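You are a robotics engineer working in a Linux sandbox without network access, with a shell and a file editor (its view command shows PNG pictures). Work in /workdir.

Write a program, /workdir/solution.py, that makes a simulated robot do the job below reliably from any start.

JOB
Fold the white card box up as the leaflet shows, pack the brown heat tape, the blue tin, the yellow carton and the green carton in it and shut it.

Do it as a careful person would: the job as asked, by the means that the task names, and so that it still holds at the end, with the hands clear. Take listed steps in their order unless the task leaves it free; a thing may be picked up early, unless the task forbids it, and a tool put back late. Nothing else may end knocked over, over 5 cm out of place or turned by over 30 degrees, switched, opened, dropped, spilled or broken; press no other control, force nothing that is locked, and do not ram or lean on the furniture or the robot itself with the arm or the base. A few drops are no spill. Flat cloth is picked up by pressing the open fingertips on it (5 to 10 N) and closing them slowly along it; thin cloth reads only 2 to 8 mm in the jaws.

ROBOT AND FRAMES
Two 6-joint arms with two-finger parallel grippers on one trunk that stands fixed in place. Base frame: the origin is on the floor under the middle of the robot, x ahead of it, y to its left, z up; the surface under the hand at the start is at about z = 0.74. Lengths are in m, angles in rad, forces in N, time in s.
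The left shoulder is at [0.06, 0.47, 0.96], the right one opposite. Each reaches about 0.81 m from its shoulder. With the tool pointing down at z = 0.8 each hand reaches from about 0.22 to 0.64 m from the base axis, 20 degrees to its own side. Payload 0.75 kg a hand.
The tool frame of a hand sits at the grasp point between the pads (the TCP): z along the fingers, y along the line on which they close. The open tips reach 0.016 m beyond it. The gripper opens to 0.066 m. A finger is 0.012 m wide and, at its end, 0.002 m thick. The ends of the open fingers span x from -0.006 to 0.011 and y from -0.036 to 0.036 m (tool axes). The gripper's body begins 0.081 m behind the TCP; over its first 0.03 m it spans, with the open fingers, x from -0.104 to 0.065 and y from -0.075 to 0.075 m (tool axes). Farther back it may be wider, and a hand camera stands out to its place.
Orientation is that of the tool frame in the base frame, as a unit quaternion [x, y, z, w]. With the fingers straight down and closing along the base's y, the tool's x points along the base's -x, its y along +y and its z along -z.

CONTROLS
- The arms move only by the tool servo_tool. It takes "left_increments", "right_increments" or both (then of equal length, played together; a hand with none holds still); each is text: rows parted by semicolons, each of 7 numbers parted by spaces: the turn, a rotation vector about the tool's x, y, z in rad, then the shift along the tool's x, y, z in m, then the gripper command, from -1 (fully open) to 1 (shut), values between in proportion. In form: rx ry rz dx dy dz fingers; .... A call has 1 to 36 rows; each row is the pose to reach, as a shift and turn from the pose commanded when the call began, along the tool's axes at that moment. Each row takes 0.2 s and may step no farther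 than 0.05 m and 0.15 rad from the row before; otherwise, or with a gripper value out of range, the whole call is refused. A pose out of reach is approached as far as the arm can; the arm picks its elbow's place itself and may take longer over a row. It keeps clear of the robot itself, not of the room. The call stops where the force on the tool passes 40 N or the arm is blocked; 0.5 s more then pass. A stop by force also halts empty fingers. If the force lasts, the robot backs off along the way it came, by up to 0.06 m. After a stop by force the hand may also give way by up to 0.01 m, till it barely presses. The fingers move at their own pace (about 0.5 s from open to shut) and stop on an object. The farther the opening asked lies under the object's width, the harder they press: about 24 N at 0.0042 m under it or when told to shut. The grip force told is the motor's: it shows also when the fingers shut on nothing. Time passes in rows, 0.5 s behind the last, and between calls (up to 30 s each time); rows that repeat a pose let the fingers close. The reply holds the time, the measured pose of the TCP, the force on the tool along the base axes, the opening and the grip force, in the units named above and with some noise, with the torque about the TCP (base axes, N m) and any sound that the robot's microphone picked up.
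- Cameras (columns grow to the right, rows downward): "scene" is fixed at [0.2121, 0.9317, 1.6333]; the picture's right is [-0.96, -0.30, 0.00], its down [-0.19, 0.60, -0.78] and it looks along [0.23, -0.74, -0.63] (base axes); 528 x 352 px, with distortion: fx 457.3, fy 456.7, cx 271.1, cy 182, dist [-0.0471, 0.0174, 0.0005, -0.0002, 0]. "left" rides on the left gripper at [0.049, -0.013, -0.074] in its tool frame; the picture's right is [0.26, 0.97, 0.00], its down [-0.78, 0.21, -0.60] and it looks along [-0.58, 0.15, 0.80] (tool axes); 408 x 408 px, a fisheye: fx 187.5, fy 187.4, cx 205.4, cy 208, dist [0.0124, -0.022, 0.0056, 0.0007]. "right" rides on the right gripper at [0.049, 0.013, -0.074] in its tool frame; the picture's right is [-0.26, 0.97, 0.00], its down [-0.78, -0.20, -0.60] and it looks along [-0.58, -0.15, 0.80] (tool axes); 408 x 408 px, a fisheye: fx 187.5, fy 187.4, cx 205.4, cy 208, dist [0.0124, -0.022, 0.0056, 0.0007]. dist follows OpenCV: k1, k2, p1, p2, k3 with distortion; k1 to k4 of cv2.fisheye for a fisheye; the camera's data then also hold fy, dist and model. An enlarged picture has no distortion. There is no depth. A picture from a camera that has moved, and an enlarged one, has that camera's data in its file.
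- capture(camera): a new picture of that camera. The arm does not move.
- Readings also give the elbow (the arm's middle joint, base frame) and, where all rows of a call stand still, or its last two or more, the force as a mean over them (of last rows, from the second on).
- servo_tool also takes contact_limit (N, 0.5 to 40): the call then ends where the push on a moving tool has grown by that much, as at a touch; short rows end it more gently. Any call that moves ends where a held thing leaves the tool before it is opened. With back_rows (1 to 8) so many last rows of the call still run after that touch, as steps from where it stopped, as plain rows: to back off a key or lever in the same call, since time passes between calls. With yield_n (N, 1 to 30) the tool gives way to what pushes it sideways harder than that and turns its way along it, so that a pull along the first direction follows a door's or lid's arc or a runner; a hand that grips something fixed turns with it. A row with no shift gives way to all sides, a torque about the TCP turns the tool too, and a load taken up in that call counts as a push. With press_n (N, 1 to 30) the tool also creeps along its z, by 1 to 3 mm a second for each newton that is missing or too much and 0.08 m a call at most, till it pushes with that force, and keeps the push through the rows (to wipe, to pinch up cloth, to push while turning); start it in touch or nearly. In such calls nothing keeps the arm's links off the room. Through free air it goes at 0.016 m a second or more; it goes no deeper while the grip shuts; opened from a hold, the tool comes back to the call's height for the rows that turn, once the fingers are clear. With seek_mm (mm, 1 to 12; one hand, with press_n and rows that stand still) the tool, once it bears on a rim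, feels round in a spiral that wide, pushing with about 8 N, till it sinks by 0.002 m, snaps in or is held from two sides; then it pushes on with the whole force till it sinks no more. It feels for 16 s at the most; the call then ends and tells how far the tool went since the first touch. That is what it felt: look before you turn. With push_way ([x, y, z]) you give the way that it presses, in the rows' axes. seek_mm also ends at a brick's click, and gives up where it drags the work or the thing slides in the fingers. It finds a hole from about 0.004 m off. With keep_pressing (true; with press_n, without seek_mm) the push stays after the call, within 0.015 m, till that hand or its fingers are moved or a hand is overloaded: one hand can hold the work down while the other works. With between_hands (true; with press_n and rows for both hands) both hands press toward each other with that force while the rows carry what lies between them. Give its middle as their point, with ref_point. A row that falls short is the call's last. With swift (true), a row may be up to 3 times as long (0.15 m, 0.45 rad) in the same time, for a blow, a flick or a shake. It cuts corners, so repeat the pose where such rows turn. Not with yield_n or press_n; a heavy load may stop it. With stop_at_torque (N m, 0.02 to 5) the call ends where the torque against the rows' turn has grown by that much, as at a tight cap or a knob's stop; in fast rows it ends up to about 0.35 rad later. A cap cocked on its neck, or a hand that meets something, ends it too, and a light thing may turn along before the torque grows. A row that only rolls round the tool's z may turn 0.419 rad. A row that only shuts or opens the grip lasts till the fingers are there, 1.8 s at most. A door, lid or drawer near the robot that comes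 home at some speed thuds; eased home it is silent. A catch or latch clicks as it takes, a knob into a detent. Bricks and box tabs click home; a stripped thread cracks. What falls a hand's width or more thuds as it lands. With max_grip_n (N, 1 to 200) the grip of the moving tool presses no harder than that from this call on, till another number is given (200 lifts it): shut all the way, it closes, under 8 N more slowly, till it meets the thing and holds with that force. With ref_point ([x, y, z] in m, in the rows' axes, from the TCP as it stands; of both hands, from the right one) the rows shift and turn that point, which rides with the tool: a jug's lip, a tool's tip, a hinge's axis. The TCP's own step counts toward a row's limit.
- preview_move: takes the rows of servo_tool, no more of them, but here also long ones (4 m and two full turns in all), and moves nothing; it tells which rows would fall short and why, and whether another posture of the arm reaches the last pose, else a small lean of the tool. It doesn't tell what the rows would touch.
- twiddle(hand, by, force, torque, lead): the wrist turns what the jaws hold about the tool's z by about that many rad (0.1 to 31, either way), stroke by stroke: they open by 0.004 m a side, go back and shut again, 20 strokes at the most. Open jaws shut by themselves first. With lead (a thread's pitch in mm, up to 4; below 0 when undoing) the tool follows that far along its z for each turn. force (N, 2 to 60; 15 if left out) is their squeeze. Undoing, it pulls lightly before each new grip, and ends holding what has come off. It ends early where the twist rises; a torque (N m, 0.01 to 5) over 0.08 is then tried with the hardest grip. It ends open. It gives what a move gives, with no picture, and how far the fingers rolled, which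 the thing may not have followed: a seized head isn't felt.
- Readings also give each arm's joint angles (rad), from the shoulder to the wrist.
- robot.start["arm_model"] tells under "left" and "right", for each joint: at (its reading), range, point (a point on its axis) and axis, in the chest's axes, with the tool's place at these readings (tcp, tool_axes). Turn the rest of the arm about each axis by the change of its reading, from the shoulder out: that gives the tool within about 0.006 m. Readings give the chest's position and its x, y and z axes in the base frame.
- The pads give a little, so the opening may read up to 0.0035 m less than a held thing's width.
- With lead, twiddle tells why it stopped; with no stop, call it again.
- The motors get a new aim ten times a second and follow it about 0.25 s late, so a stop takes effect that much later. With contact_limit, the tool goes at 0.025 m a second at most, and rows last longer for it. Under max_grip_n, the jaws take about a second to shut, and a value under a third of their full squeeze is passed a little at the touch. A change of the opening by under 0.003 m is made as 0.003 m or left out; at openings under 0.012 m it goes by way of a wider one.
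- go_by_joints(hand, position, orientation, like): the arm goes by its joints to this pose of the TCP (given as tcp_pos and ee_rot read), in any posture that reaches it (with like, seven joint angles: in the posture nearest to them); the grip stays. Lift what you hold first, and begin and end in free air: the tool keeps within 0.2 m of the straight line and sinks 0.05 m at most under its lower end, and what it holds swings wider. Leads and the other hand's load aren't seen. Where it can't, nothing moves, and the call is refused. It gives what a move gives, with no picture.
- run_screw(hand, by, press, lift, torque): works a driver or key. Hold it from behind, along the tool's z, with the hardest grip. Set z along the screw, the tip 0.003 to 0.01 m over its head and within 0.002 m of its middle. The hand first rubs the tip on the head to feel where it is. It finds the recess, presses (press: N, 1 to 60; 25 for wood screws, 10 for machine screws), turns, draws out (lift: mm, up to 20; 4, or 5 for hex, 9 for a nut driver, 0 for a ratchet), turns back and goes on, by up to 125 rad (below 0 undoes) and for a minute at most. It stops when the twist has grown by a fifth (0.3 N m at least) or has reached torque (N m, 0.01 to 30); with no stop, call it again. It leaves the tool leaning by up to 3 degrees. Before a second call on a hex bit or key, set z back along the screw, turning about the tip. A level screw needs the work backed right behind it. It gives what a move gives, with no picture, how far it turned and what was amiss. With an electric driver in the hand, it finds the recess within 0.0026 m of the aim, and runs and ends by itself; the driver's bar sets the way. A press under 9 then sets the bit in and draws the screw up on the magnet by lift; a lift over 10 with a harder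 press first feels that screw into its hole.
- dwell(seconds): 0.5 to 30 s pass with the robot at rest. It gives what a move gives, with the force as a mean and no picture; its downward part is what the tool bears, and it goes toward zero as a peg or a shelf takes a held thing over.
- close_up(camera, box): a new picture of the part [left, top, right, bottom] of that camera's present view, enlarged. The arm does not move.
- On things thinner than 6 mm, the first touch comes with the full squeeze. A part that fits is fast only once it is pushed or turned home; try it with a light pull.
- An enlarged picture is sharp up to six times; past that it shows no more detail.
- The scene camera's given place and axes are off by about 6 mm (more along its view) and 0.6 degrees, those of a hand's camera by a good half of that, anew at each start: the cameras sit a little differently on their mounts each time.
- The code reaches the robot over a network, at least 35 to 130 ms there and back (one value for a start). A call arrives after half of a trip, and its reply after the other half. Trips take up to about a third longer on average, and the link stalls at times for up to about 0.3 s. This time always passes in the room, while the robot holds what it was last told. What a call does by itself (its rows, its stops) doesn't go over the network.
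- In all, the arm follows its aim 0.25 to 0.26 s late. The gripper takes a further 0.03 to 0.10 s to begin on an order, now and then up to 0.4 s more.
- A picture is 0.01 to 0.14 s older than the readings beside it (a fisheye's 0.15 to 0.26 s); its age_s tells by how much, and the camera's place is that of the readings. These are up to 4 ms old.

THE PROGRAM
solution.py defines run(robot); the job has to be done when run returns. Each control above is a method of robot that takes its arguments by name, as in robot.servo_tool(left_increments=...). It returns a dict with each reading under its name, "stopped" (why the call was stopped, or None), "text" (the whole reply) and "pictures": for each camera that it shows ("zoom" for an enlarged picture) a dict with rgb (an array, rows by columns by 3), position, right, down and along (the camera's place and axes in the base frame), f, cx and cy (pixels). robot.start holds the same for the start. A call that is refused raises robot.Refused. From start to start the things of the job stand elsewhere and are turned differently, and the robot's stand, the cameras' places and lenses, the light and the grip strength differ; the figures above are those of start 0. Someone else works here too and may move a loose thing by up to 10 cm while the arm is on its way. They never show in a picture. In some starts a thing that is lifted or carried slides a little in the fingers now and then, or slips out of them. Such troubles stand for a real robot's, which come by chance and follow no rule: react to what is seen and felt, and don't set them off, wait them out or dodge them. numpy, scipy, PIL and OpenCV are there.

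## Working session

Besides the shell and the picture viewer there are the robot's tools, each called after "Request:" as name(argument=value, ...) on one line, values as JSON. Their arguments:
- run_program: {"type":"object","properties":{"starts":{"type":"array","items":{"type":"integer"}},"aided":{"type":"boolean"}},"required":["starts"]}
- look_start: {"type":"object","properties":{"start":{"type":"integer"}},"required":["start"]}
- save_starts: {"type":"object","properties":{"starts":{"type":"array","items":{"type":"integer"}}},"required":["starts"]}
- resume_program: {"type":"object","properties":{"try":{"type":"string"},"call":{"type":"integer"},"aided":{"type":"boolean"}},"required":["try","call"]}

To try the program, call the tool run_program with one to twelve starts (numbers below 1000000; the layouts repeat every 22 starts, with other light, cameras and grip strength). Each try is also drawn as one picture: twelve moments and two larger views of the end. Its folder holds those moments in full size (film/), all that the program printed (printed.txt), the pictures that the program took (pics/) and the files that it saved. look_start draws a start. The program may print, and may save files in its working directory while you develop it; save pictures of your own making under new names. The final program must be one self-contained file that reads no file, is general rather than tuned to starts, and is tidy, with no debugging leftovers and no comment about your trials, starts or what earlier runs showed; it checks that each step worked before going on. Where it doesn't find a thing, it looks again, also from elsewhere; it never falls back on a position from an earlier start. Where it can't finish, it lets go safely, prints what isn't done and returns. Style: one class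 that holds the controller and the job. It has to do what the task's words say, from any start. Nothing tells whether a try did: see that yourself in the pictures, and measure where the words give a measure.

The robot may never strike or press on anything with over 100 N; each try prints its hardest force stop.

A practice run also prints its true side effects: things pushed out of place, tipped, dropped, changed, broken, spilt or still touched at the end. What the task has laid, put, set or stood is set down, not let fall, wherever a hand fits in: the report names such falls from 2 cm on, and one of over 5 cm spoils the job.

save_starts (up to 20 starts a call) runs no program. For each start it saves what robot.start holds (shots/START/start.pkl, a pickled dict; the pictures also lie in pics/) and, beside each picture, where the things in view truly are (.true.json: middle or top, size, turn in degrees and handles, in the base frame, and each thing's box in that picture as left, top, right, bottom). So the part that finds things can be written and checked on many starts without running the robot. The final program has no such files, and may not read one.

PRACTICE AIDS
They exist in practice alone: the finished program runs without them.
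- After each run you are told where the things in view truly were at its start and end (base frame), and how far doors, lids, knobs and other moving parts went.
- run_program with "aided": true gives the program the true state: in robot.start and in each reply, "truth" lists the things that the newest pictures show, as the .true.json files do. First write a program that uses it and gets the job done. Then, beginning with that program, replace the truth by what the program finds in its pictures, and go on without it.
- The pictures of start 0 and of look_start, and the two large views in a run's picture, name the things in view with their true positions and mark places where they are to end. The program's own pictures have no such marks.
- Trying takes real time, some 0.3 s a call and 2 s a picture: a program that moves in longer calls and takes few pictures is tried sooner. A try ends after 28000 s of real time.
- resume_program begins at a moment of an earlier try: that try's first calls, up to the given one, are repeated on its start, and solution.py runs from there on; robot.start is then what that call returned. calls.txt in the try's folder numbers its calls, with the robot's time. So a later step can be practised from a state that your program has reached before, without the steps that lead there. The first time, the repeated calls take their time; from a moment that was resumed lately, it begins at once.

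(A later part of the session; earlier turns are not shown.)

```bash
cd /workdir && sed -n 36,122p runs/082_start34/log.txt | cut -c1-200; for s in 33 36 41 42 43 47 35 46; do echo "== $s"; grep "square_side\|over | side" runs/082_start$s/log.txt | cut -c1-130; done
```

```text
   #92 top 8>29 l w 54.0(54.9)/15N miss [-1.0  1.1 -1.4] F [-12   8  23]
#94 stroke l 390 59 -5.9 fit 0.97/195 (T+5 +4 +1) | side- 14
#97 hold_down r 390 57 -5.8 fit 0.91/155 (T+5 +6 +1)
   #101 follow l w 51.2/3N miss [-1.3  1.3 -2.2] F [-7 -1 -6]
   #102 follow l w 50.8/2N miss [3.4 1.9 2.1] F [-8  3 -5]
   #103 follow l w 50.4/2N miss [6.3 1.5 0.9] F [-12   5   3]
   #104 follow l w 50.4/0N miss [2.7 1.4 0.3] F [-9  5  6]
   #105 follow l w 50.4/1N miss [0.1 1.0 1.9] F [-10   8  15]
   #106 follow l w 50.4/1N miss [0.7 1.0 1.0] F [-8  6 15]
   #107 swung l w 50.4/1N miss [1.4 0.8 0.3] F [-5  6 13]
  #108 over | side- 146 | front ear- -28 | back ear- -28 (T+5 +5)
#110 step l 389 57 -6.0 fit 0.91/221 (T+6 +5 +1) | side- 85 | front ear- -12 | back ear- -12
#115 lever_up l 391 57 -6.0 fit 0.96/164 (T+4 +5 +1) | side- ~87 | front ear- ~-13
   #120 squeezed side+ l w 58.0(58.1)/9N miss [ 0.6 -0.2 -0.8] F [-3  3 22]
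   #122 top 0>16 l w 56.8(57.4)/14N miss [-1.1  0.3 -1.2] F [15 -7 18]
#124 stroke l 385 58 -4.8 fit 0.96/164 (T+5 +6 +1) | side+ 3
   #129 squeezed side+ l w 56.0(58.1)/9N miss [ 2.0  0.2 -0.7] F [ 7 -4 18]
   #131 top 3>24 l w 54.4(56.3)/12N miss [ 1.4  0.6 -1.3] F [13 -5 19]
#133 stroke l 378 59 -3.5 fit 0.96/162 (T+5 +6 +0) | side+ 8
#137 hold_down r 377 57 -3.6 fit 0.91/145 (T+6 +8 +1) | side- 85
   #141 follow l w 50.8/4N miss [1.7 1.1 2.8] F [20 -7 -7]
   #142 follow l w 50.8/3N miss [2.0 5.1 0.4] F [20 -5 -5]
   #143 follow l w 50.4/2N miss [-6.9 -1.9  0.7] F [16 -4 -3]
   #144 follow l w 50.0/0N miss [-6.6 -3.0 -2.1] F [12 -3  1]
   #145 follow l w 50.0/0N miss [ 0.9 -3.7  2.4] F [11 -6  5]
   #146 follow l w 50.4/2N miss [ 0.4 -3.7  2.4] F [ 8 -5  4]
   #147 swung l w 50.4/2N miss [-0.2 -3.3  2.3] F [ 8 -4  4]
  #148 over | side+ 136 | front ear+ -3 | back ear+ -3 (T+2 +9)
#150 step l 374 60 -1.1 fit 0.86/143 (T+5 +5 +1) | side+ 80 | front ear+ -1 | back ear+ -8/T-1
   #153 follow l w 50.0/0N miss [-2.0  0.1  0.6] F [13 -8 -5]
   #154 follow l w 50.0/1N miss [-4.5 -0.9 -1.3] F [13 -6 -4]
   #155 follow l w 50.0/1N miss [-2.5 -0.9 -1.7] F [12 -6 -3]
   #156 follow l w 50.0/1N miss [ 1.2 -1.1  1.1] F [10 -5  1]
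   #157 follow l w 50.0/1N miss [ 4.3 -1.2  3.5] F [ 9 -4 12]
   #158 follow l w 50.4/2N miss [ 3.0 -1.1  2.4] F [ 3 -1 11]
   #159 swung l w 50.4/1N miss [ 2.3 -1.1  1.6] F [ 4  0 11]
  #160 over | side+ 145 | front ear+ -24 | back ear+ -24 (T+5 +5)
#162 step l 374 60 -0.9 fit 0.93/153 (T+5 +5 +1) | side+ 86 | front ear+ -9 | back ear+ -9
   #165 follow l w 50.0/0N miss [-2.4 -0.3 -1.1] F [11 -5 -5]
   #166 follow l w 50.0/1N miss [-3.9 -1.3 -1.9] F [11 -5 -5]
   #167 follow l w 50.4/2N miss [-3.1 -1.4 -1.6] F [13 -7 -4]
   #168 follow l w 50.0/2N miss [ 1.1 -0.6  2.1] F [12 -7 -1]
   #169 follow l w 49.6/0N miss [ 3.3 -1.1  4.8] F [ 6 -3 12]
   #170 follow l w 50.0/0N miss [ 2.3 -1.1  3.9] F [-1  1 15]
   #171 swung l w 49.6/0N miss [ 1.6 -1.1  2.5] F [ 0  0 13]
  #172 over | side+ 148 | front ear+ -36 | back ear+ -36 (T+5 +5)
#174 step l 374 60 -0.7 fit 0.92/157 (T+4 +5 +1) | side+ 88 | front ear+ -16 | back ear+ -16
CHECKPOINT folding the sides call 177 t 342.2
#181 hold_down l 373 60 -0.6 fit 0.89/197 (T+5 +5 +1) | front ear- -12
#186 fold_ear r 375 60 -0.6 fit 0.79/142 (T+3 +5 +1)
  #188 over | side+ 80 | back ear+ 161 (T+3 +5)
#190 fold_ear r 375 60 -0.6 fit 0.82/126 (T+3 +5 +1) | side+ 83/T79 | side- ~82 | back ear+ 91/T88
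#192 fold_ear r 375 59 -0.8 fit 0.78/188 (T+3 +6 +1) | side+ 81/T79 | side- 85 | back ear+ ~90
  #194 over | side- 80 | back ear+ 88 | back ear- 162 (T+3 +6)
#196 fold_ear r 375 60 -0.6 fit 0.81/125 (T+3 +5 +1) | side+ ~81 | back ear- 89
#203 hold_down r 375 60 -0.7 fit 0.85/189 (T+3 +5 +1) | side+ 79 | front ear- ~-13
#208 fold_ear l 375 60 -0.6 fit 0.88/160 (T+3 +5 +1)
  #210 over | front ear+ 168 (T+3 +5)
#212 fold_ear l 374 61 -0.5 fit 0.84/183 (T+4 +4 +0) | side+ 77 | front ear+ 92
#215 fold_ear l 374 61 -0.3 fit 0.77/215 (T+4 +4 +0) | front ear- -12
  #217 over | side- 78 | front ear- 165 (T+4 +4)
#219 fold_ear l 374 61 -0.3 fit 0.86/167 (T+4 +4 +0) | side- 76 | front ear- 90
#224 square_side l 374 61 -0.3 fit 0.83/194 (T+4 +4 +0) | side- 86
#229 square_side l 374 61 -0.4 fit 0.81/197 (T+4 +4 +0)
#234 square_side l 375 60 -0.6 fit 0.83/196 (T+4 +4 +1)
#239 square_side l 376 60 -1.0 fit 0.81/194 (T+4 +4 -0)
Traceback (most recent call last):
  File "solution.py", line 2042, in run
    job(j)
    ~~~^^^
  File "solution.py", line 2049, in job
    j.go()
    ~~~~^^
  File "solution.py", line 2035, in go
    step(); self.stage = k + 1; self.save(what)
    ~~~~^^
  File "solution.py", line 1390, in fold_ears
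    self.until(f'squaring the {name} panel', lambda: self.fold(name) > 86.5,
    ~~~~~~~~~~^^^^^^^^^^^^^^^^^^^^^^^^^^^^^^^^^^^^^^^^^^^^^^^^^^^^^^^^^^^^^^
  File "solution.py", line 1058, in until
    raise Trouble(f'{what} did not work')
<run_path>.Trouble: squaring the side- panel did not work

CHECKPOINT end call 239 t 470.3
== 33
  #74 over | side- 147 | front ear- -31 | back ear- -31 (T-2 -0)
  #136 over | side+ 141 | front ear+ -15 | back ear+ -15 (T-5 +3)
  #171 over | side+ 146 | front ear+ -28 | back ear+ -28 (T-3 +1)
  #187 over | side+ 76 | back ear+ 168 (T-5 +0)
  #194 over | side- 78 | back ear+ 92 | back ear- 164 (T-4 +1)
  #217 over | side- 75 | front ear- 169 (T-4 -2)
#223 square_side l 378 59 -3.5 fit 0.80/199 (T-5 -1 -0) | side- 86 | back ear- 94/T90
#228 square_side l 376 59 -3.6 fit 0.72/77 (T-3 -1 +1) | side+ 87 | back ear- 94/T90
== 36
  #91 over | side- 146 | front ear- -27 | back ear- -27 (T+7 -8)
  #149 over | side+ 142 | front ear+ -18 | back ear+ -18 (T+7 -6)
  #184 over | side+ 146 | front ear+ -27 | back ear+ -27 (T+8 -9)
  #197 over | side+ 146 | front ear+ -28 | back ear+ -28 (T+7 -9)
  #213 over | side+ 76 | back ear+ 163 (T+7 -7)
  #220 over | side+ 75 | side- 79 | back ear- 163 (T+7 -6)
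#250 square_side l 377 60 -3.7 fit 0.82/203 (T+7 -8 -0) | side- 85
#255 square_side l 377 60 -3.9 fit 0.81/214 (T+8 -8 -1)
#260 square_side l 375 60 -3.3 fit 0.70/96 (T+7 -7 +0) | side+ 87
== 41
  #65 over | side- 146 | front ear- -28 | back ear- -28 (T+5 -0)
  #104 over | side+ 136 | front ear+ -3 | back ear+ -3 (T+4 +1)
  #116 over | side+ 137 | front ear+ -5 | back ear+ -5 (T+5 +0)
  #129 over | side+ 147 | front ear+ -31 | back ear+ -31 (T+4 +1)
  #145 over | side+ 74 | back ear+ 167 (T+3 +1)
  #151 over | side- 80 | back ear+ 92 | back ear- 165 (T+4 +2)
  #173 over | side- 78 | front ear- 166 (T+3 -0)
#179 square_side l 376 61 -4.8 fit 0.85/204 (T+3 +1 +1) | side- 86
#184 square_side l 373 61 -4.7 fit 0.66/92 (T+4 +2 +1) | side+ 87
== 42
  #83 over | side- 147 | front ear- -31 | back ear- -31 (T+6 -2)
  #144 over | side+ 141 | front ear+ -14 | back ear+ -14 (T+5 +1)
  #179 over | side+ 147 | front ear+ -29 | back ear+ -29 (T+6 -1)
  #195 over | side+ 74 | back ear+ 164 (T+5 -2 tilt 1)
  #202 over | side- 78 | back ear- 166 (T+5 -1)
  #217 over | side+ 77 | front ear+ 168 (T+5 -2)
#231 square_side l 378 61 -4.1 fit 0.80/185 (T+5 -3 +0) | side- 86 | back ear- 98/T92
#236 square_side l 377 60 -4.6 fit 0.75/91 (T+6 -2 +1) | side+ 87 | back ear- 98/T92
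== 43
  #89 over | side- 148 | front ear- -35 | back ear- -35 (T+2 -0)
  #144 over | side+ 137 | front ear+ -7 | back ear+ -7 (T+1 +2)
  #156 over | side+ 144 | front ear+ -22 | back ear+ -22 (T+1 -1)
  #168 over | side+ 145 | front ear+ -24 | back ear+ -24 (T+0 -1)
  #181 over | side+ 146 | front ear+ -28 | back ear+ -28 (T+0 -1)
  #197 over | side+ 78 | back ear+ 168 (T-0 -0)
  #204 over | side- 79 | back ear+ 92 | back ear- 166 (T-1 +1)
  #220 over | side+ 75 | front ear+ 168 (T-0 -0)
#232 square_side l 369 67 -1.8 fit 0.84/203 (T+0 -0 -0) | side- 87
#237 square_side l 368 67 -2.3 fit 0.76/98 (T+1 +0 +0) | side+ 87
== 47
  #110 over | side- 146 | front ear- -28 | back ear- -28 (T-1 -1)
  #191 over | side+ 144 | front ear+ -22 | back ear+ -22 (T-1 +1)
  #204 over | side+ 144 | front ear+ -22 | back ear+ -22 (T-1 -2)
  #217 over | side+ 147 | front ear+ -30 | back ear+ -30 (T-1 -1)
  #233 over | side+ 77 | back ear+ 166 (T-2 +0)
  #239 over | side- 80 | back ear- 164 (T-1 -0)
  #255 over | side+ 75 | front ear+ 170 (T-2 -2)
  #262 over | side- 77 | front ear- 165 (T-2 -2)
#269 square_side l 369 65 -1.8 fit 0.83/205 (T-2 -2 -0) | side- 86
#274 square_side l 368 64 -2.0 fit 0.74/92 (T-1 -1 -0) | front -3/T-0 | side+ 88 | front ear- ~93
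== 35
  #96 over | side- 146 | front ear- -28 | back ear- -28 (T+5 -1)
  #109 over | side- 149 | front ear- -38 | back ear- -38 (T+4 -1)
  #184 over | side+ 141 | front ear+ -14 | back ear+ -14 (T+4 +1)
  #219 over | side+ 146 | front ear+ -28 | back ear+ -28 (T+3 -1)
  #232 over | side+ 146 | front ear+ -28 | back ear+ -28 (T+3 -2)
  #248 over | side+ 75 | back ear+ 164 (T+3 -0)
  #255 over | side- 83 | back ear- 164 (T+3 -0)
  #278 over | side- 84 | front ear- 163 (T+3 -2)
#284 square_side l 378 61 -3.5 fit 0.86/202 (T+4 -2 +1) | side- 89
#289 square_side l 377 61 -3.4 fit 0.74/92 (T+4 -1 +0) | side+ 88 | front ear- ~91
== 46
  #91 over | side- 146 | front ear- -28 | back ear- -28 (T+8 +2)
  #104 over | side- 149 | front ear- -40 | back ear- -40 (T+6 -0)
  #142 over | side+ 138 | front ear+ -7 | front ear- -18 | back ear+ -7 (T+6 +3)
  #155 over | side+ 143 | front ear+ -20 | front ear- -18 | back ear+ -20 (T+6 +0)
  #167 over | side+ 145 | front ear+ -26 | front ear- -18 | back ear+ -26 (T+6 -1)
  #179 over | side+ 147 | front ear+ -30 | front ear- -18 | back ear+ -30 (T+6 -1)
  #195 over | side+ 78 | back ear+ 168 (T+6 +1)
  #202 over | side- 84 | back ear- 163 (T+6 +1)
  #225 over | side- 81 | front ear- 166 (T+7 -0)
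#232 square_side l 371 61 -2.6 fit 0.84/194 (T+6 +0 +1) | side- 89
#237 square_side l 369 60 -2.0 fit 0.70/88 (T+6 +1 +1) | side+ 88 | front ear- ~93
```

```bash
cd /workdir && awk '/CHECKPOINT folding the front/{f=1} f' runs/082_start46/log.txt | cut -c1-200 | head -70; echo; awk '/CHECKPOINT folding the front/{f=1} f' runs/082_start43/log.txt | cut -c1-200 | head -60
```

```text
CHECKPOINT folding the front wall call 295 t 571.1
#297 lead_box l 371 52 -1.5 fit 0.81/163 (T+7 +1 +1) | back ear- ~91
   #302 led l w 9.0/18N miss [-0.7 -0.4 -0.7] F [ 9 -6 -6]
#304 lead_box l 379 105 -0.0 fit 0.79/165 (T+7 +1 +0)
#308 lever_up r 379 105 -0.1 fit 0.81/203 (T+7 +1 +0) | back ear- 90
   #313 squeezed wing- r w 56.2(58.1)/9N miss [-2.0 -0.5 -0.9] F [-5 -6 22]
   #315 top 0>16 r w 49.1(57.5)/0N miss [ 0.6 -0.6 -1.7] F [-6 -4 19]
#317 stroke r 379 106 0.0 fit 0.77/222 (T+8 +0 -0)
   #322 squeezed wing- r w 55.8(58.1)/7N miss [-3.6 -0.8 -1.0] F [-4 -3 21]
   #324 top 0>17 r w 48.0(57.4)/0N miss [-0.5 -0.9 -2.0] F [-7 -5 20]
#326 stroke r 380 106 0.3 fit 0.78/219 (T+7 +1 +1)
   #331 squeezed wing- r w 55.8(58.1)/8N miss [-2.1  0.7 -0.9] F [-4 -4 23]
   #333 top 0>13 r w 55.0(57.7)/14N miss [-2.0  0.3 -1.4] F [-10  -7  23]
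#335 stroke r 382 107 0.7 fit 0.76/215 (T+7 +1 +0)
   #340 squeezed wing- r w 56.6(58.1)/9N miss [-2.7  1.1 -1.1] F [-6 -6 21]
   #342 top 0>17 r w 49.1(57.4)/0N miss [ 0.4  0.6 -1.9] F [-9 -4 22]
#344 stroke r 381 108 0.6 fit 0.74/229 (T+8 +1 +0)
   #348 squeezed wing- r w 57.3(58.1)/9N miss [-0.9 -1.2 -1.0] F [-4 -5 19]
   #350 top 0>17 r w 46.8(57.4)/0N miss [ 4.0 -1.6 -2.1] F [-4 -2 19]
#352 stroke r 383 109 0.9 fit 0.75/219 (T+7 +0 +0)
   #356 squeezed wing- r w 56.9(58.1)/9N miss [-1.6 -1.2 -0.8] F [-4 -5 19]
   #358 top 0>13 r w 56.2(57.7)/14N miss [-1.5 -1.7 -1.2] F [-8 -5 20]
#360 stroke r 384 109 1.2 fit 0.75/221 (T+8 +1 -0)
   #365 squeezed wing- r w 56.9(58.1)/8N miss [-1.7  0.1 -1.1] F [ 0  1 20]
   #367 top 0>17 r w 47.2(57.4)/0N miss [ 2.4 -0.3 -2.0] F [-6 -3 20]
#369 stroke r 383 108 1.3 fit 0.77/221 (T+8 +1 -0)
   #374 squeezed wing- r w 57.7(58.1)/8N miss [-1.0 -1.6 -1.1] F [-5 -5 21]
   #376 top 0>17 r w 47.2(57.4)/0N miss [ 3.2 -1.5 -1.9] F [-6 -3 18]
#378 stroke r 384 109 1.5 fit 0.73/229 (T+7 +1 +0)
   #383 squeezed wing- r w 55.4(58.1)/8N miss [-2.2 -0.2 -1.1] F [-3 -3 20]
   #385 top 0>13 r w 54.6(57.7)/13N miss [-2.3 -0.7 -1.3] F [-10  -5  21]
#387 stroke r 386 110 2.2 fit 0.78/216 (T+7 +0 -0)
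   #391 squeezed wing- r w 56.6(58.1)/8N miss [-1.6 -1.3 -0.8] F [-4 -5 21]
   #393 top 0>17 r w 46.4(57.4)/0N miss [ 3.0 -1.4 -2.2] F [-2  3 18]
#395 stroke r 386 110 2.6 fit 0.77/215 (T+8 +1 +0)
   #398 squeezed wing- r w 56.9(58.1)/8N miss [-1.7 -1.4 -1.1] F [-4 -6 23]
   #400 top 0>17 r w 46.0(57.4)/0N miss [ 2.8 -1.7 -2.0] F [-5 -3 18]
#402 stroke r 387 111 2.8 fit 0.73/225 (T+8 +1 +0)
   #405 squeezed wing- r w 56.6(58.1)/8N miss [-1.3 -0.9 -0.9] F [-4 -3 23]
   #407 top 0>13 r w 55.8(57.7)/14N miss [-1.3 -1.2 -1.2] F [-11  -7  24]
#409 stroke r 390 112 3.2 fit 0.75/240 (T+7 +1 -0)
                 ^^^^^^^^^^^^^^^^^^^^^^^^^^^^^^^^^^^^^^^^^^^^^^^^^^^^^^^^^^^^^^^
  File "solution.py", line 1305, in fold_over
    self.until(f'folding the {name} panel', lambda: self.fold(name) > least, step, [name])
    ~~~~~~~~~~^^^^^^^^^^^^^^^^^^^^^^^^^^^^^^^^^^^^^^^^^^^^^^^^^^^^^^^^^^^^^^^^^^^^^^^^^^^^
  File "solution.py", line 1053, in until
    step(attempt)
    ~~~~^^^^^^^^^
  File "solution.py", line 1296, in step
    self.lift_rim(hand, [name], width, **lever)
    ~~~~~~~~~~~~~^^^^^^^^^^^^^^^^^^^^^^^^^^^^^^
  File "solution.py", line 1261, in lift_rim
    self.until(f'lifting the {names[-1]} panel', lambda: slope() > 8, stroke, names, tries=12)
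    ~~~~~~~~~~^^^^^^^^^^^^^^^^^^^^^^^^^^^^^^^^^^^^^^^^^^^^^^^^^^^^^^^^^^^^^^^^^^^^^^^^^^^^^^^^
  File "solution.py", line 1058, in until
    raise Trouble(f'{what} did not work')
<run_path>.Trouble: lifting the wing- panel did not work

CHECKPOINT end call 409 t 814.5

CHECKPOINT folding the front wall call 294 t 574.5
#296 lead_box l 373 55 -1.9 fit 0.73/181 (T-1 +1 -0)
   #300 led l w 8.8/16N miss [ 1.3 -1.4  1.0] F [ 8 -8 -4]
#302 lead_box l 379 104 0.1 fit 0.70/179 (T-1 +1 -0)
#306 lever_up r 378 104 0.1 fit 0.75/236 (T-0 +1 -0)
   #310 squeezed wing- r w 57.2(58.1)/9N miss [-1.4 -1.2 -0.9] F [-3 -4 23]
   #312 top 0>16 r w 56.1(57.5)/14N miss [-1.1 -1.3 -1.3] F [-10  -5  21]
#314 stroke r 380 104 0.4 fit 0.75/241 (T-1 +1 -0)
   #318 squeezed wing- r w 55.2(58.1)/9N miss [-2.9 -0.6 -0.5] F [-7 -6 21]
   #320 top 1>19 r w 48.4(57.2)/0N miss [-0.6 -0.7 -1.9] F [-10  -7  22]
#322 stroke r 380 105 0.5 fit 0.75/241 (T-1 +1 +1)
   #327 squeezed wing- r w 57.0(58.1)/9N miss [-1.4  0.2 -0.8] F [-6 -6 21]
   #329 top 0>13 r w 56.1(57.7)/15N miss [-1.3  0.1 -1.3] F [-10  -7  22]
#331 stroke r 382 107 0.9 fit 0.76/241 (T-0 +1 +0)
   #336 squeezed wing- r w 57.0(58.1)/8N miss [-0.6 -0.2 -0.8] F [-6 -7 22]
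   #338 top 0>16 r w 55.9(57.5)/15N miss [-0.6 -0.3 -1.5] F [-11  -6  21]
#340 stroke r 381 107 1.0 fit 0.73/247 (T-0 +1 -0)
   #345 squeezed wing- r w 56.1(58.1)/9N miss [-1.7  1.4 -0.8] F [-6 -5 20]
   #347 top 0>17 r w 55.0(57.4)/15N miss [-1.7  1.1 -1.6] F [-13  -8  23]
#349 stroke r 382 107 1.3 fit 0.76/244 (T-0 +1 -0)
   #354 squeezed wing- r w 57.0(58.1)/9N miss [-1.3 -0.1 -0.8] F [-7 -6 21]
   #356 top 0>14 r w 56.1(57.6)/15N miss [-1.0 -0.1 -1.4] F [-12  -8  22]
#358 stroke r 385 109 1.8 fit 0.77/242 (T+0 +0 +0)
   #363 squeezed wing- r w 55.2(58.1)/8N miss [-3.3 -0.1 -0.9] F [-7 -5 21]
   #365 top 0>17 r w 48.6(57.4)/0N miss [-0.7 -0.3 -2.0] F [-8 -4 20]
#367 stroke r 385 109 2.0 fit 0.76/243 (T-0 +1 +0)
   #371 squeezed wing- r w 55.7(58.1)/9N miss [-2.2  0.2 -1.0] F [-5 -6 22]
   #373 top 0>17 r w 54.6(57.4)/14N miss [-1.7  0.5 -1.7] F [-12  -8  24]
#375 stroke r 389 111 2.2 fit 0.73/241 (T+0 +1 -0) | wing- 3
   #380 squeezed wing- r w 55.9(58.1)/9N miss [-2.0 -2.0 -0.9] F [-7 -8 22]
   #382 top 2>18 r w 54.8(57.2)/14N miss [-2.1 -2.1 -1.6] F [-12  -8  24]
#384 stroke r 392 113 2.4 fit 0.77/239 (T-1 +1 -0) | wing- 7
#389 lead_box l 392 113 2.5 fit 0.83/170 (T-1 +1 -1) | wing- ~5
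   #393 led l w 8.8/15N miss [0.9 0.1 0.7] F [ 5 -5 -5]
#395 lead_box l 381 106 0.8 fit 0.81/177 (T-1 +1 +0) | top 91/T88 | inner 88/T91
#399 lever_up r 381 106 0.6 fit 0.76/234 (T-1 +1 +0) | top ~91 | inner ~88 | wing- 7
   #404 squeezed wing- r w 55.9(58.1)/9N miss [-1.3 -1.3 -0.9] F [-8 -8 23]
   #406 top 5>30 r w 53.2(55.5)/14N miss [-1.5 -1.0 -1.5] F [-13  -8  23]
#408 stroke r 387 109 1.4 fit 0.76/237 (T-0 +1 -0) | wing- 14
#412 hold_down l 387 108 1.4 fit 0.83/139 (T+0 +2 -0) | top 91/T88
   #416 follow r w 35.6/3N miss [-0.6 -2.6 -0.6] F [-7 -2 -7]
   #417 follow r w 35.4/3N miss [ 7.5 -0.1  2.6] F [-6 -1 -4]
   #418 follow r w 35.4/2N miss [4.9 0.2 0.2] F [-13  -5   3]
   #419 follow r w 35.0/0N miss [ 1.2 -1.9 -2.7] F [-8 -5  8]
   #420 follow r w 34.1/0N miss [-2.4 -3.0 -2.9] F [-3 -4 10]
   #421 follow r w 34.5/0N miss [-2.0 -2.7 -3.0] F [0 1 9]
   #421 swung r w 34.5/0N miss [-2.0 -2.7 -3.0] F [0 1 9]
  #422 over | inner 91 | wing- 169 (T-1 +3)
#424 step r 387 110 2.0 fit 0.81/209 (T-1 +1 -0) | top ~91 | inner 88/T91 | wing- 91
#429 lever_up r 387 109 2.3 fit 0.74/154 (T+0 +1 -0) | inner ~88
   #434 squeezed wing+ r w 57.2(58.1)/8N miss [ 1.8 -0.7 -1.3] F [-1 -1 21]
   #436 top 1>18 r w 46.9(57.4)/0N miss [-2.7 -0.4 -2.4] F [11  5 21]
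#438 stroke r 385 108 1.9 fit 0.72/161 (T-0 +1 +0)
   #443 squeezed wing+ r w 57.2(58.1)/8N miss [ 1.8 -1.6 -1.3] F [ 7  4 19]
   #445 top 0>16 r w 56.1(57.5)/14N miss [ 1.7 -1.9 -1.6] F [14  8 17]
#447 stroke r 382 106 1.2 fit 0.69/157 (T-1 +1 -0) | wing+ 3
   #452 squeezed wing+ r w 57.4(58.1)/8N miss [-0.1 -0.3 -1.0] F [ 4  3 19]
   #454 top 2>19 r w 56.1(57.1)/14N miss [-0.1 -0.4 -1.5] F [13  7 18]
#456 stroke r 377 105 0.4 fit 0.71/153 (T-0 +1 -0) | wing+ 5
   #461 squeezed wing+ r w 56.3(58.1)/9N miss [ 1.9  0.1 -1.3] F [ 7  4 21]
```

```bash
cd /workdir && python3 dev/sum.py 082 | grep "^==" | cut -c1-400; python3 dev/sum.py 081 | grep "^==" | cut -c1-400;  python3 dev/sum.py 080 | grep "^==" | cut -c1-200
```

```text
== 082_start33 | s-:5 s-:12 s+:3 s+:8 top:18 w-:4 w-:8 w-:11 w+:4 w+:9 w+:13 flap:5 flap:14
== 082_start34 | s-:5 s-:9 s-:14 s+:3 s+:8
== 082_start35 | s-:3 s-:10 s+:0 s+:4 s+:8 s+:12 top:0 top:21 w-:2 w-:6 w-:10 w+:0 w+:7 w+:11 flap:4 flap:14
== 082_start36 | s-:5 s-:12 s+:0 s+:3 s+:7 s+:12 top:19 w-:4 w-:10 w-:13 w+:4 w+:9 w+:13 flap:4 flap:14
== 082_start37 | s-:6 s-:14 s+:4 s+:10
== 082_start38 | s-:4 s-:12 s+:0 s+:6 s+:10
== 082_start39 | 
== 082_start41 | s-:4 s-:11 s+:3 s+:9 top:5 top:14 w-:0 w-:6 w-:10 w-:14 w+:4 w+:10 w+:13 flap:3 flap:12
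== 082_start42 | s-:4 s-:12 s+:4 s+:10 top:19 w-:3 w-:9 w-:13 w+:4 w+:11 flap:4 flap:14
== 082_start43 | s-:5 s-:12 s+:4 s+:10 top:9 w-:0 w-:0 w-:0 w-:0 w-:0 w-:0 w-:0 w-:3 w-:7 w-:14 w+:0 w+:3 w+:5 w+:13 flap:3 flap:11
== 082_start46 | s-:6 s-:14 s+:3 s+:10 top:19 w-:0 w-:0 w-:0 w-:0 w-:0 w-:0 w-:0 w-:0 w-:0 w-:0 w-:0 w-:0
== 082_start47 | s-:2 s-:6 s-:11 s+:3 s+:9 s+:12 top:19 w-:4 w-:11 w+:4 w+:12 flap:5 flap:14
== 081_start29 | top:19 w-:3 w-:9 w-:13 w+:5 w+:11 flap:5 flap:15
== 080_start24 | s-:5 s-:13 s+:3 s+:9 top:0 top:0 top:0 top:0 top:0 top:0 top:0 top:0 top:0 top:0 top:0 top:0
== 080_start25 | s-:4 s-:10 s+:0 s+:3 s+:7 s+:12 top:0 top:0 top:0 top:0 top:0 top:0 top:0 top:0 top:0 top:0 top:0 top:0
== 080_start26 | s-:5 s-:12 s+:4 s+:10 top:0 top:0 top:0 top:0 top:0 top:0 top:0 top:0 top:0 top:0 top:0 top:0
== 080_start27 | s-:4 s-:12 s+:4 s+:12 top:0 top:0 top:0 top:0 top:0 top:0 top:0 top:0 top:0 top:0 top:0 top:0
== 080_start28 | s-:4 s-:11 s+:4 s+:10 top:0 top:0 top:0 top:0 top:0 top:0 top:0 top:0 top:0 top:0 top:0 top:0
== 080_start29 | s-:4 s-:11 s+:3 s+:10 top:0 top:0 top:0 top:0 top:0 top:0 top:0 top:0 top:0 top:0 top:0 top:0
== 080_start31 | s-:3 s-:8 s-:12 s+:4 s+:11 top:0 top:0 top:0 top:0 top:0 top:0 top:0 top:0 top:0 top:0 top:0 top:0
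== 080_start32 | s-:5 s-:12 s+:4 s+:9 top:0 top:0 top:0 top:0 top:0 top:0 top:0 top:0 top:0 top:0 top:0 top:0
```

```bash
cd /workdir && cat dev/off.py; cat dev/t35.py; cat dev/pic.py; awk '/CHECKPOINT packing/{f=1} f' runs/082_start41/log.txt | cut -c1-220 | head -50; cat runs/082_start41/printed.txt
```

```text
"""offline(start, box) -> a Dev whose moves are only checked for reach and clearance. usage: exec(open('dev/off.py').read())"""
import glob, pickle
exec(''.join(open(f).read() for f in sorted(glob.glob('/workdir/src/[a-c]_*.py'))) + open('/workdir/src/dev.py').read())
from scipy.spatial import ConvexHull, cKDTree
def _box(x, y, z, step=5):
    g = np.array(np.meshgrid(*[np.linspace(a, b, int((b - a) / step) + 2) for a, b in (x, y, z)])).reshape(3, -1).T
    lo, hi = g.min(0), g.max(0)
    return g[((g == lo) | (g == hi)).any(1)] * MM
BODY = {'rail': _box((-22, 22), (-75, 75), (-110, -81)), 'dummy': _box((-106, -55), (-22, 22), (-135, -84)), 'cam': _box((30, 65), (-25, 25), (-100, -66)), 'palm': _box((-40, 40), (-40, 40), (-230, -110))}
def hand_points(opening):
    out = dict(BODY)
    for s in (1, -1):
        r = finger_corners(s, opening).reshape(4, 4, 3); pts = []
        for a, b in zip(r, r[1:]):
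            for t in np.linspace(0, 1, 14):
                c = a + t * (b - a)
                for i, k in ((0, 1), (1, 3), (3, 2), (2, 0)): pts += [c[i] + w * (c[k] - c[i]) for w in (0, .25, .5, .75)]
        out['f%+d' % s] = np.array(pts)
    return out
class Off(Dev):
    quiet = False; talk = True; working = (); current = None
    def play(self, routes, hold=0, firm=False, **options):
        import inspect
        worst = {}
        def see(k, d, what):
            if k not in worst or d < worst[k][0]: worst[k] = (d, what)
        self.last_hand = list(routes)[0]; n = max(len(r) for r in routes.values()); self.rows += n + hold; self.robot.n += 1
        for k in range(n):
            was = {h: apply(self.tool(h), TIP) for h in routes}
            for h, rows in routes.items():
                self.plan[h], self.asked[h], self.push[h] = rows[min(k, len(rows) - 1)]
                self.q[h], self.opening[h] = self.plan[h], max(self.asked[h], 0)
                T, _, pts = forward(self.arm[h], self.q[h])
                self.elbow = min(self.elbow, self.q[h][2]); see('wristbend', abs(self.q[h][4]) / DEG * MM, h[0]); see('elbow', self.q[h][2] / DEG * MM, h[0])
            if self.quiet: continue
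            P = {h: {n_: apply(self.tool(h), p) for n_, p in hand_points(self.opening[h]).items()} for h in HANDS}
            names = {h: np.concatenate([[n_] * len(p) for n_, p in P[h].items()]) for h in HANDS}
            A = {h: np.concatenate(list(P[h].values())) for h in HANDS}
            for h in HANDS:
                p = apply(inv(self.tool(h)), A[OTHER[h]])
                for n_, b in BODY.items():
                    e = np.maximum(b.min(0) - p, p - b.max(0)); d = np.where(e.max(1) < 0, e.max(1), np.linalg.norm(np.maximum(e, 0), axis=1))
                    see('hands', d.min(), h[0] + n_ + '/' + names[OTHER[h]][d.argmin()])
            d, i = cKDTree(np.r_[P['left']['f+1'], P['left']['f-1']]).query(np.r_[P['right']['f+1'], P['right']['f-1']], distance_upper_bound=.04)
            if d.min() < 1: see('hands', d.min(), 'fingers')
            for h in routes:
                for n_ in BODY:
                    see('table', P[h][n_][:, 2].min() - TABLE_Z, h[0] + n_)
                    low = P[h][n_][P[h][n_][:, 2] < .842]
                    if len(low): see('stand', low[:, 0].min() - .172, h[0] + n_)
                    for i_, F in enumerate(self.frames()):
                        p = apply(inv(F), P[h][n_]); o = PANELS.outward[i_]
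                        e = np.maximum((p[:, :2] @ o.T - (PANELS.outline[i_] * o).sum(1)).max(1), 0)
                        see('box', np.hypot(e, p[:, 2]).min(), h[0] + n_ + '/' + PANELS.names[i_])
                d = apply(self.tool(h), TIP) - was[h]; down = d[2] < -.8 * np.linalg.norm(d) and not self.push[h].any()
                for i_, F in enumerate(self.frames()):
                    if not down or abs(F[2, 2]) > .98 and F[2, 3] < TABLE_Z + .01 or (PANELS.names[i_] in self.working and not down): continue
                    p = apply(inv(F), np.r_[P[h]['f+1'], P[h]['f-1']]); o = PANELS.outward[i_]
                    e = np.maximum((p[:, :2] @ o.T - (PANELS.outline[i_] * o).sum(1)).max(1), 0)
                    see('F:' + PANELS.names[i_], np.hypot(e, p[:, 2]).min() - CARD / 2, h[0])
                if self.items[0].pose is not None:
                    fing = np.r_[P[h]['f+1'], P[h]['f-1']]
                    for it in self.items:
                        if it is not self.current: see('I', distance_to_item(it, A[h]), h[0] + it.name[:2])
                    if self.current is not None:
                        see('FB', distance_to_box(self.frames(), fing[fing[:, 2] > TABLE_Z + .012]), h[0])
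                    if self.carrying:
                        if self.inhand is None: self.inhand = inv(self.inhand_tool) @ self.current.pose
                        r = item_rim(self.current, self.tool(h) @ self.inhand)
                        if r[:, 2].min() > TABLE_Z + .012: see('CB', distance_to_box(self.frames(), np.r_[r, r + .008 * Z]), self.current.name[:2])
                    else: self.inhand, self.inhand_tool = None, self.tool(h)
        lim = {'hands': 30, 'table': 30, 'stand': 20, 'box': 15, 'wristbend': 15, 'elbow': 35}
        bad = ['%s %.0f %s' % (k, d * 1000, w) for k, (d, w) in worst.items() if d * 1000 < lim.get(k, 6)]
        for k, (d, w) in worst.items():
            if k not in self.worst or d < self.worst[k][0]: self.worst[k] = (d, w, inspect.stack()[2].function)
        if bad and self.talk: print('  ', [f.function for f in inspect.stack()[1:4]][::-1], inspect.stack()[2].lineno, '; '.join(bad))
    def take(self, r):
        if r is not None: Dev.take(self, r)
    def note(self, *a, **k): pass
    def settle(self, *a, **k): pass
    def note_drift(self, *a): pass
    def look(self, hand, slid=0, least=0):
        self.robot.n += 1; self.pics += 1
        d = np.diag(self.cov).copy(); d[SLOT['folds']] = 1e-6; self.cov = np.diag(d)
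    def picture(self, hand): self.robot.n += 1; self.pics += 1
    def learn_white(self, view): pass
    def fit_fingers(self, *a): pass
    def tell(self, *a): pass
    def check_hold(self, *a): pass
    def note_plan(self, item, p):
        self.current = item
        self.plans.append('%s%s %s %.0f l%d>%d c%.0f' % ('SHOVE ' * (p.height > .01), item.name[:2], p.hand[0], p.heading / DEG, p.lean, p.end, p.cost))
    def see_item(self, view, item, centre, span):
        return (item.pose if span > .1 else shift(centre)), 1
    def see_again(self, hand, item, near):
        self.robot.n += 1; self.pics += 1
        return near @ pose(turn(Z * np.pi / 2)) if sys._getframe(2).f_code.co_name == 'carry' and near is not item.pose else near
    def roll_front(self, k):
        Dev.roll_front(self, k); self.heard = 'click click'
        for n, a in zip(FRONT, LOCKED): self.expect(n, a, 1)
    def recover(self, c): raise Trouble('setback')
    def find_box(self): raise Trouble('setback')
    def peek(self, *a, **k): pass
    def save(self, tag):
        if self.talk: print('--', tag, 'calls', self.robot.n, 'rows', self.rows, 'pics', self.pics)
def offline(start=7, box=(.39, .06, -5)):
    j = Off(Counter(SimpleNamespace(start=pickle.load(open('/workdir/shots/%d/start.pkl' % start, 'rb')), Refused=Exception, dwell=lambda **k: None, close_up=lambda **k: {'pictures': {'zoom': pickle.load(open('/workdir/shots/0/start.pkl', 'rb'))['pictures']['left']}})))
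    j.x[SLOT['box'][[0, 1, 5]]] = box[0], box[1], box[2] * DEG
    j.rows, j.elbow, j.worst, j.pics, j.plans = 0, 9, {}, 0, []
    for h, s in (('left', 1), ('right', -1)):
        j.q[h] = j.joints_for(h, pose(axes(-Z, s * Y), (0.3, s * 0.4, 0.98))); j.start_from_rest(h)
    return j
def scan(fn, boxes, folds={}, quiet=False):
    for b in boxes:
        j = offline(7, b); j.talk = False; j.quiet = quiet
        for n, a in folds.items(): j.expect(n, a, 1)
        try: fn(j); end = 'ok'
        except Trouble as e:
            import traceback; end = 'FAIL ' + '>'.join(f.name for f in traceback.extract_tb(e.__traceback__)[1:])
        lim = {'hands': 30, 'table': 30, 'stand': 20, 'box': 15, 'wristbend': 25, 'elbow': 45}
        print(b, end, '; '.join('%s %.0f %s@%s' % (k, d * 1000, w, f) for k, (d, w, f) in j.worst.items() if d * 1000 < lim.get(k, 6)))

import json
def layout(s):
    T = {t['name']: t for c in ('scene', 'left', 'right') for t in json.load(open('/workdir/shots/%d/pics/000_%s.true.json' % (s, c)))['things']}
    t = T['white card box']; j = offline(s, (*t['centre'][:2], wrap((t['yaw'] - 180) * DEG) / DEG))
    for it in j.items: it.pose = pose(turn(Z * T[it.name]['yaw'] * DEG), (*T[it.name]['centre'][:2], TABLE_Z))
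    return j

import zlib
def run_data(prefix):
    """snaps, looks, and {call number: picture dict} of a run"""
    d = glob.glob('/workdir/runs/%s*' % prefix)[0] if '_start' not in prefix else '/workdir/runs/' + prefix
    S, L = pickle.loads(zlib.decompress(open(d + '/snaps.z', 'rb').read()))
    calls = [int(l.split()[0]) for l in open(d + '/calls.txt') if l.split()[-1] in ('capture', 'close_up')]
    files = sorted(f for f in glob.glob(d + '/pics/*.png') if '/000_' not in f)
    return S, L, dict(zip(calls[-len(files):], files))
def load_pic(f):
    p = json.load(open(f[:-3] + 'json')); p['rgb'] = cv2.imread(f)[:, :, ::-1].copy(); return p
def restore(blob, cls=None):
    st = pickle.loads(blob); st = st if isinstance(st, tuple) else (0, st)
    return (cls or Dev).load(SimpleNamespace(start={}, Refused=Exception), *st)
"""t35.py run call slid_mm: overlay of locate()"""
exec(open('/workdir/dev/off.py').read())
S,L,P=run_data(sys.argv[1]); ims=[]
for n in sys.argv[3:]:
  l=[l for l in L if l['n']==int(n)][0]
  for slid in map(float,sys.argv[2].split(',')):
    j=restore(l['state']); ref=restore(S[l['n']]).box()
    view=j.prepare(l['hand'], load_pic(P[l['n']]))
    sh=j.locate(view,slid*MM); print(n,slid,'%.2f'%sh, gap(j.box(),ref)[:2]*1000, apply(inv(ref),j.camera(view)[:3,3])*1000, j.front_shape())
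    im = cv2.resize(view.rgb[:, :, ::-1], None, fx=2, fy=2, interpolation=cv2.INTER_CUBIC)
    for p, hit, f in zip(view.rims.pixels, view.hit, view.rims.faint):
        cv2.circle(im, tuple(int(round((c + .5) * 2 - .5)) for c in p), 1 if f else 2, (0, 200, 0) if hit else (0, 0, 255), -1)
    ims.append(im)
cv2.imwrite('/workdir/tmp/m.png',np.vstack([np.hstack(ims[i:i+2]) for i in range(0,len(ims),2)]))
"""pic.py run call... -> tmp/m.png montage of the pictures of these calls"""
import sys,glob,cv2,numpy as np
run=sys.argv[1]; d='/workdir/runs/'+run if '_start' in run else glob.glob('/workdir/runs/%s*'%run)[0]
calls=[int(l.split()[0]) for l in open(d+'/calls.txt') if l.split()[-1] in('capture','close_up')]
files=sorted(f for f in glob.glob(d+'/pics/*.png') if '/000_' not in f); P=dict(zip(calls[-len(files):],files))
ims=[]
for c in map(int,sys.argv[2:]):
    c=min(P,key=lambda k:abs(k-c)); im=cv2.imread(P[c]); s=560/im.shape[1]; im=cv2.resize(im,None,fx=s,fy=s,interpolation=cv2.INTER_CUBIC)
    im=cv2.copyMakeBorder(im,0,560-im.shape[0],0,0,0); cv2.putText(im,str(c),(5,22),0,.8,(0,255,255),2); ims.append(im)
n=min(3,len(ims)) if len(ims)!=4 else 2
while len(ims)%n: ims.append(0*ims[0])
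cv2.imwrite('/workdir/tmp/m.png',np.vstack([np.hstack(ims[i:i+n]) for i in range(0,len(ims),n)]))
CHECKPOINT packing call 550 t 1089.6
#553 bring_lid l 380 67 -4.5 fit 0.75/171 (T+3 +1 +0) | back ~112 | back ear- ~91
#562 tuck_flap l 379 65 -4.4 fit 0.66/160 (T+3 +2 +0) | back 92/T33 | lid 87/T-0 | back ear- 90
  #565 behind | back 24 | lid -2 (T+3 -0)
  #568 bent | back 26 (T+3 -2)
  #570 low (T+4 -3)
   #572 pressed l w 30.6/0N miss [-1.6  1.5 -1.4] F [-3  3 15]
  #573 pressed (T+6 +4)
   #577 drift r 4.0 mm 0.35 deg
#579 shut_lid l 379 65 -4.4 fit 0.59/249 (T-4 -71 +2) | inner ~89 | back ~88 | lid 93/T-2 | flap 86/T57 | side- ~87 | back ear+ ~90 | wing+ 92/T97 FAILED
#583 find_box l 371 -7 -2.2 fit 0.66/225 (T+4 +1 +0) | back ~21 | lid 5/T-2
#590 lead_box l 372 -7 -2.2 fit 0.78/175 (T+3 +1 +0) | inner 91 | lid ~4 | side- 89 | back ear- ~92
   #595 led l w 8.8/18N miss [ 1.1  3.0 -2.3] F [ 9 -8 -5]
#597 lead_box l 380 63 -5.0 fit 0.72/179 (T+2 +1 +0) | inner 89/T92
#602 bring_lid l 380 64 -5.0 fit 0.77/164 (T+2 -0 +0) | inner 89/T92 | back ~112
#610 tuck_flap l 380 63 -5.2 fit 0.69/167 (T+2 +1 +0) | inner 89/T92 | back 88/T27 | lid -2 | back ear- 90
#618 find_box l 379 62 -5.2 fit 0.69/263 (T+3 +2 +0) | inner 89/T92 | back ~29 | lid ~-4 | flap 62/T57 | side- ~87
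#623 bring_lid l 380 64 -5.2 fit 0.74/165 (T+2 +0 +0) | back ~117 | flap ~62
#632 tuck_flap l 380 62 -5.4 fit 0.67/168 (T+3 +1 +0) | back 88/T27 | lid -2
#640 find_box l 379 62 -5.5 fit 0.70/260 (T+4 +1 +0) | back ~29 | lid ~-5 | flap 61/T57
#645 bring_lid l 381 63 -5.6 fit 0.77/178 (T+2 -0 +1) | flap ~61
#654 tuck_flap l 381 65 -5.9 fit 0.79/122 (T+2 +0 -0) | inner ~89 | back 91 | lid 71 | flap 57 | back ear+ 90/T96 | back ear- 90/T96
  #657 behind | inner 92 | flap 64 | back ear+ 92 | back ear- 91 (T+2 +0)
  #660 bent | lid 68 | flap 118 (T+2 +2)
  #662 low | lid 81 | flap 122 (T+1 +2)
   #664 pressed l w 28.6/0N miss [-0.8  1.5 -1.1] F [-2  2 14]
  #665 pressed | back 88 | lid 92 | flap 87 | back ear+ 90 (T+2 +6)
#671 shut_lid l 379 69 -5.7 fit 0.73/220 (T+4 +2 +1) | lid 95/T93 | wing+ ~92
CHECKPOINT shutting the box call 671 t 1443.3
CHECKPOINT end call 676 t 1456.7
shutting the lid: it has sprung open
shutting the lid: the left hand cannot reach a place
shutting the lid: the left hand cannot reach a place
```

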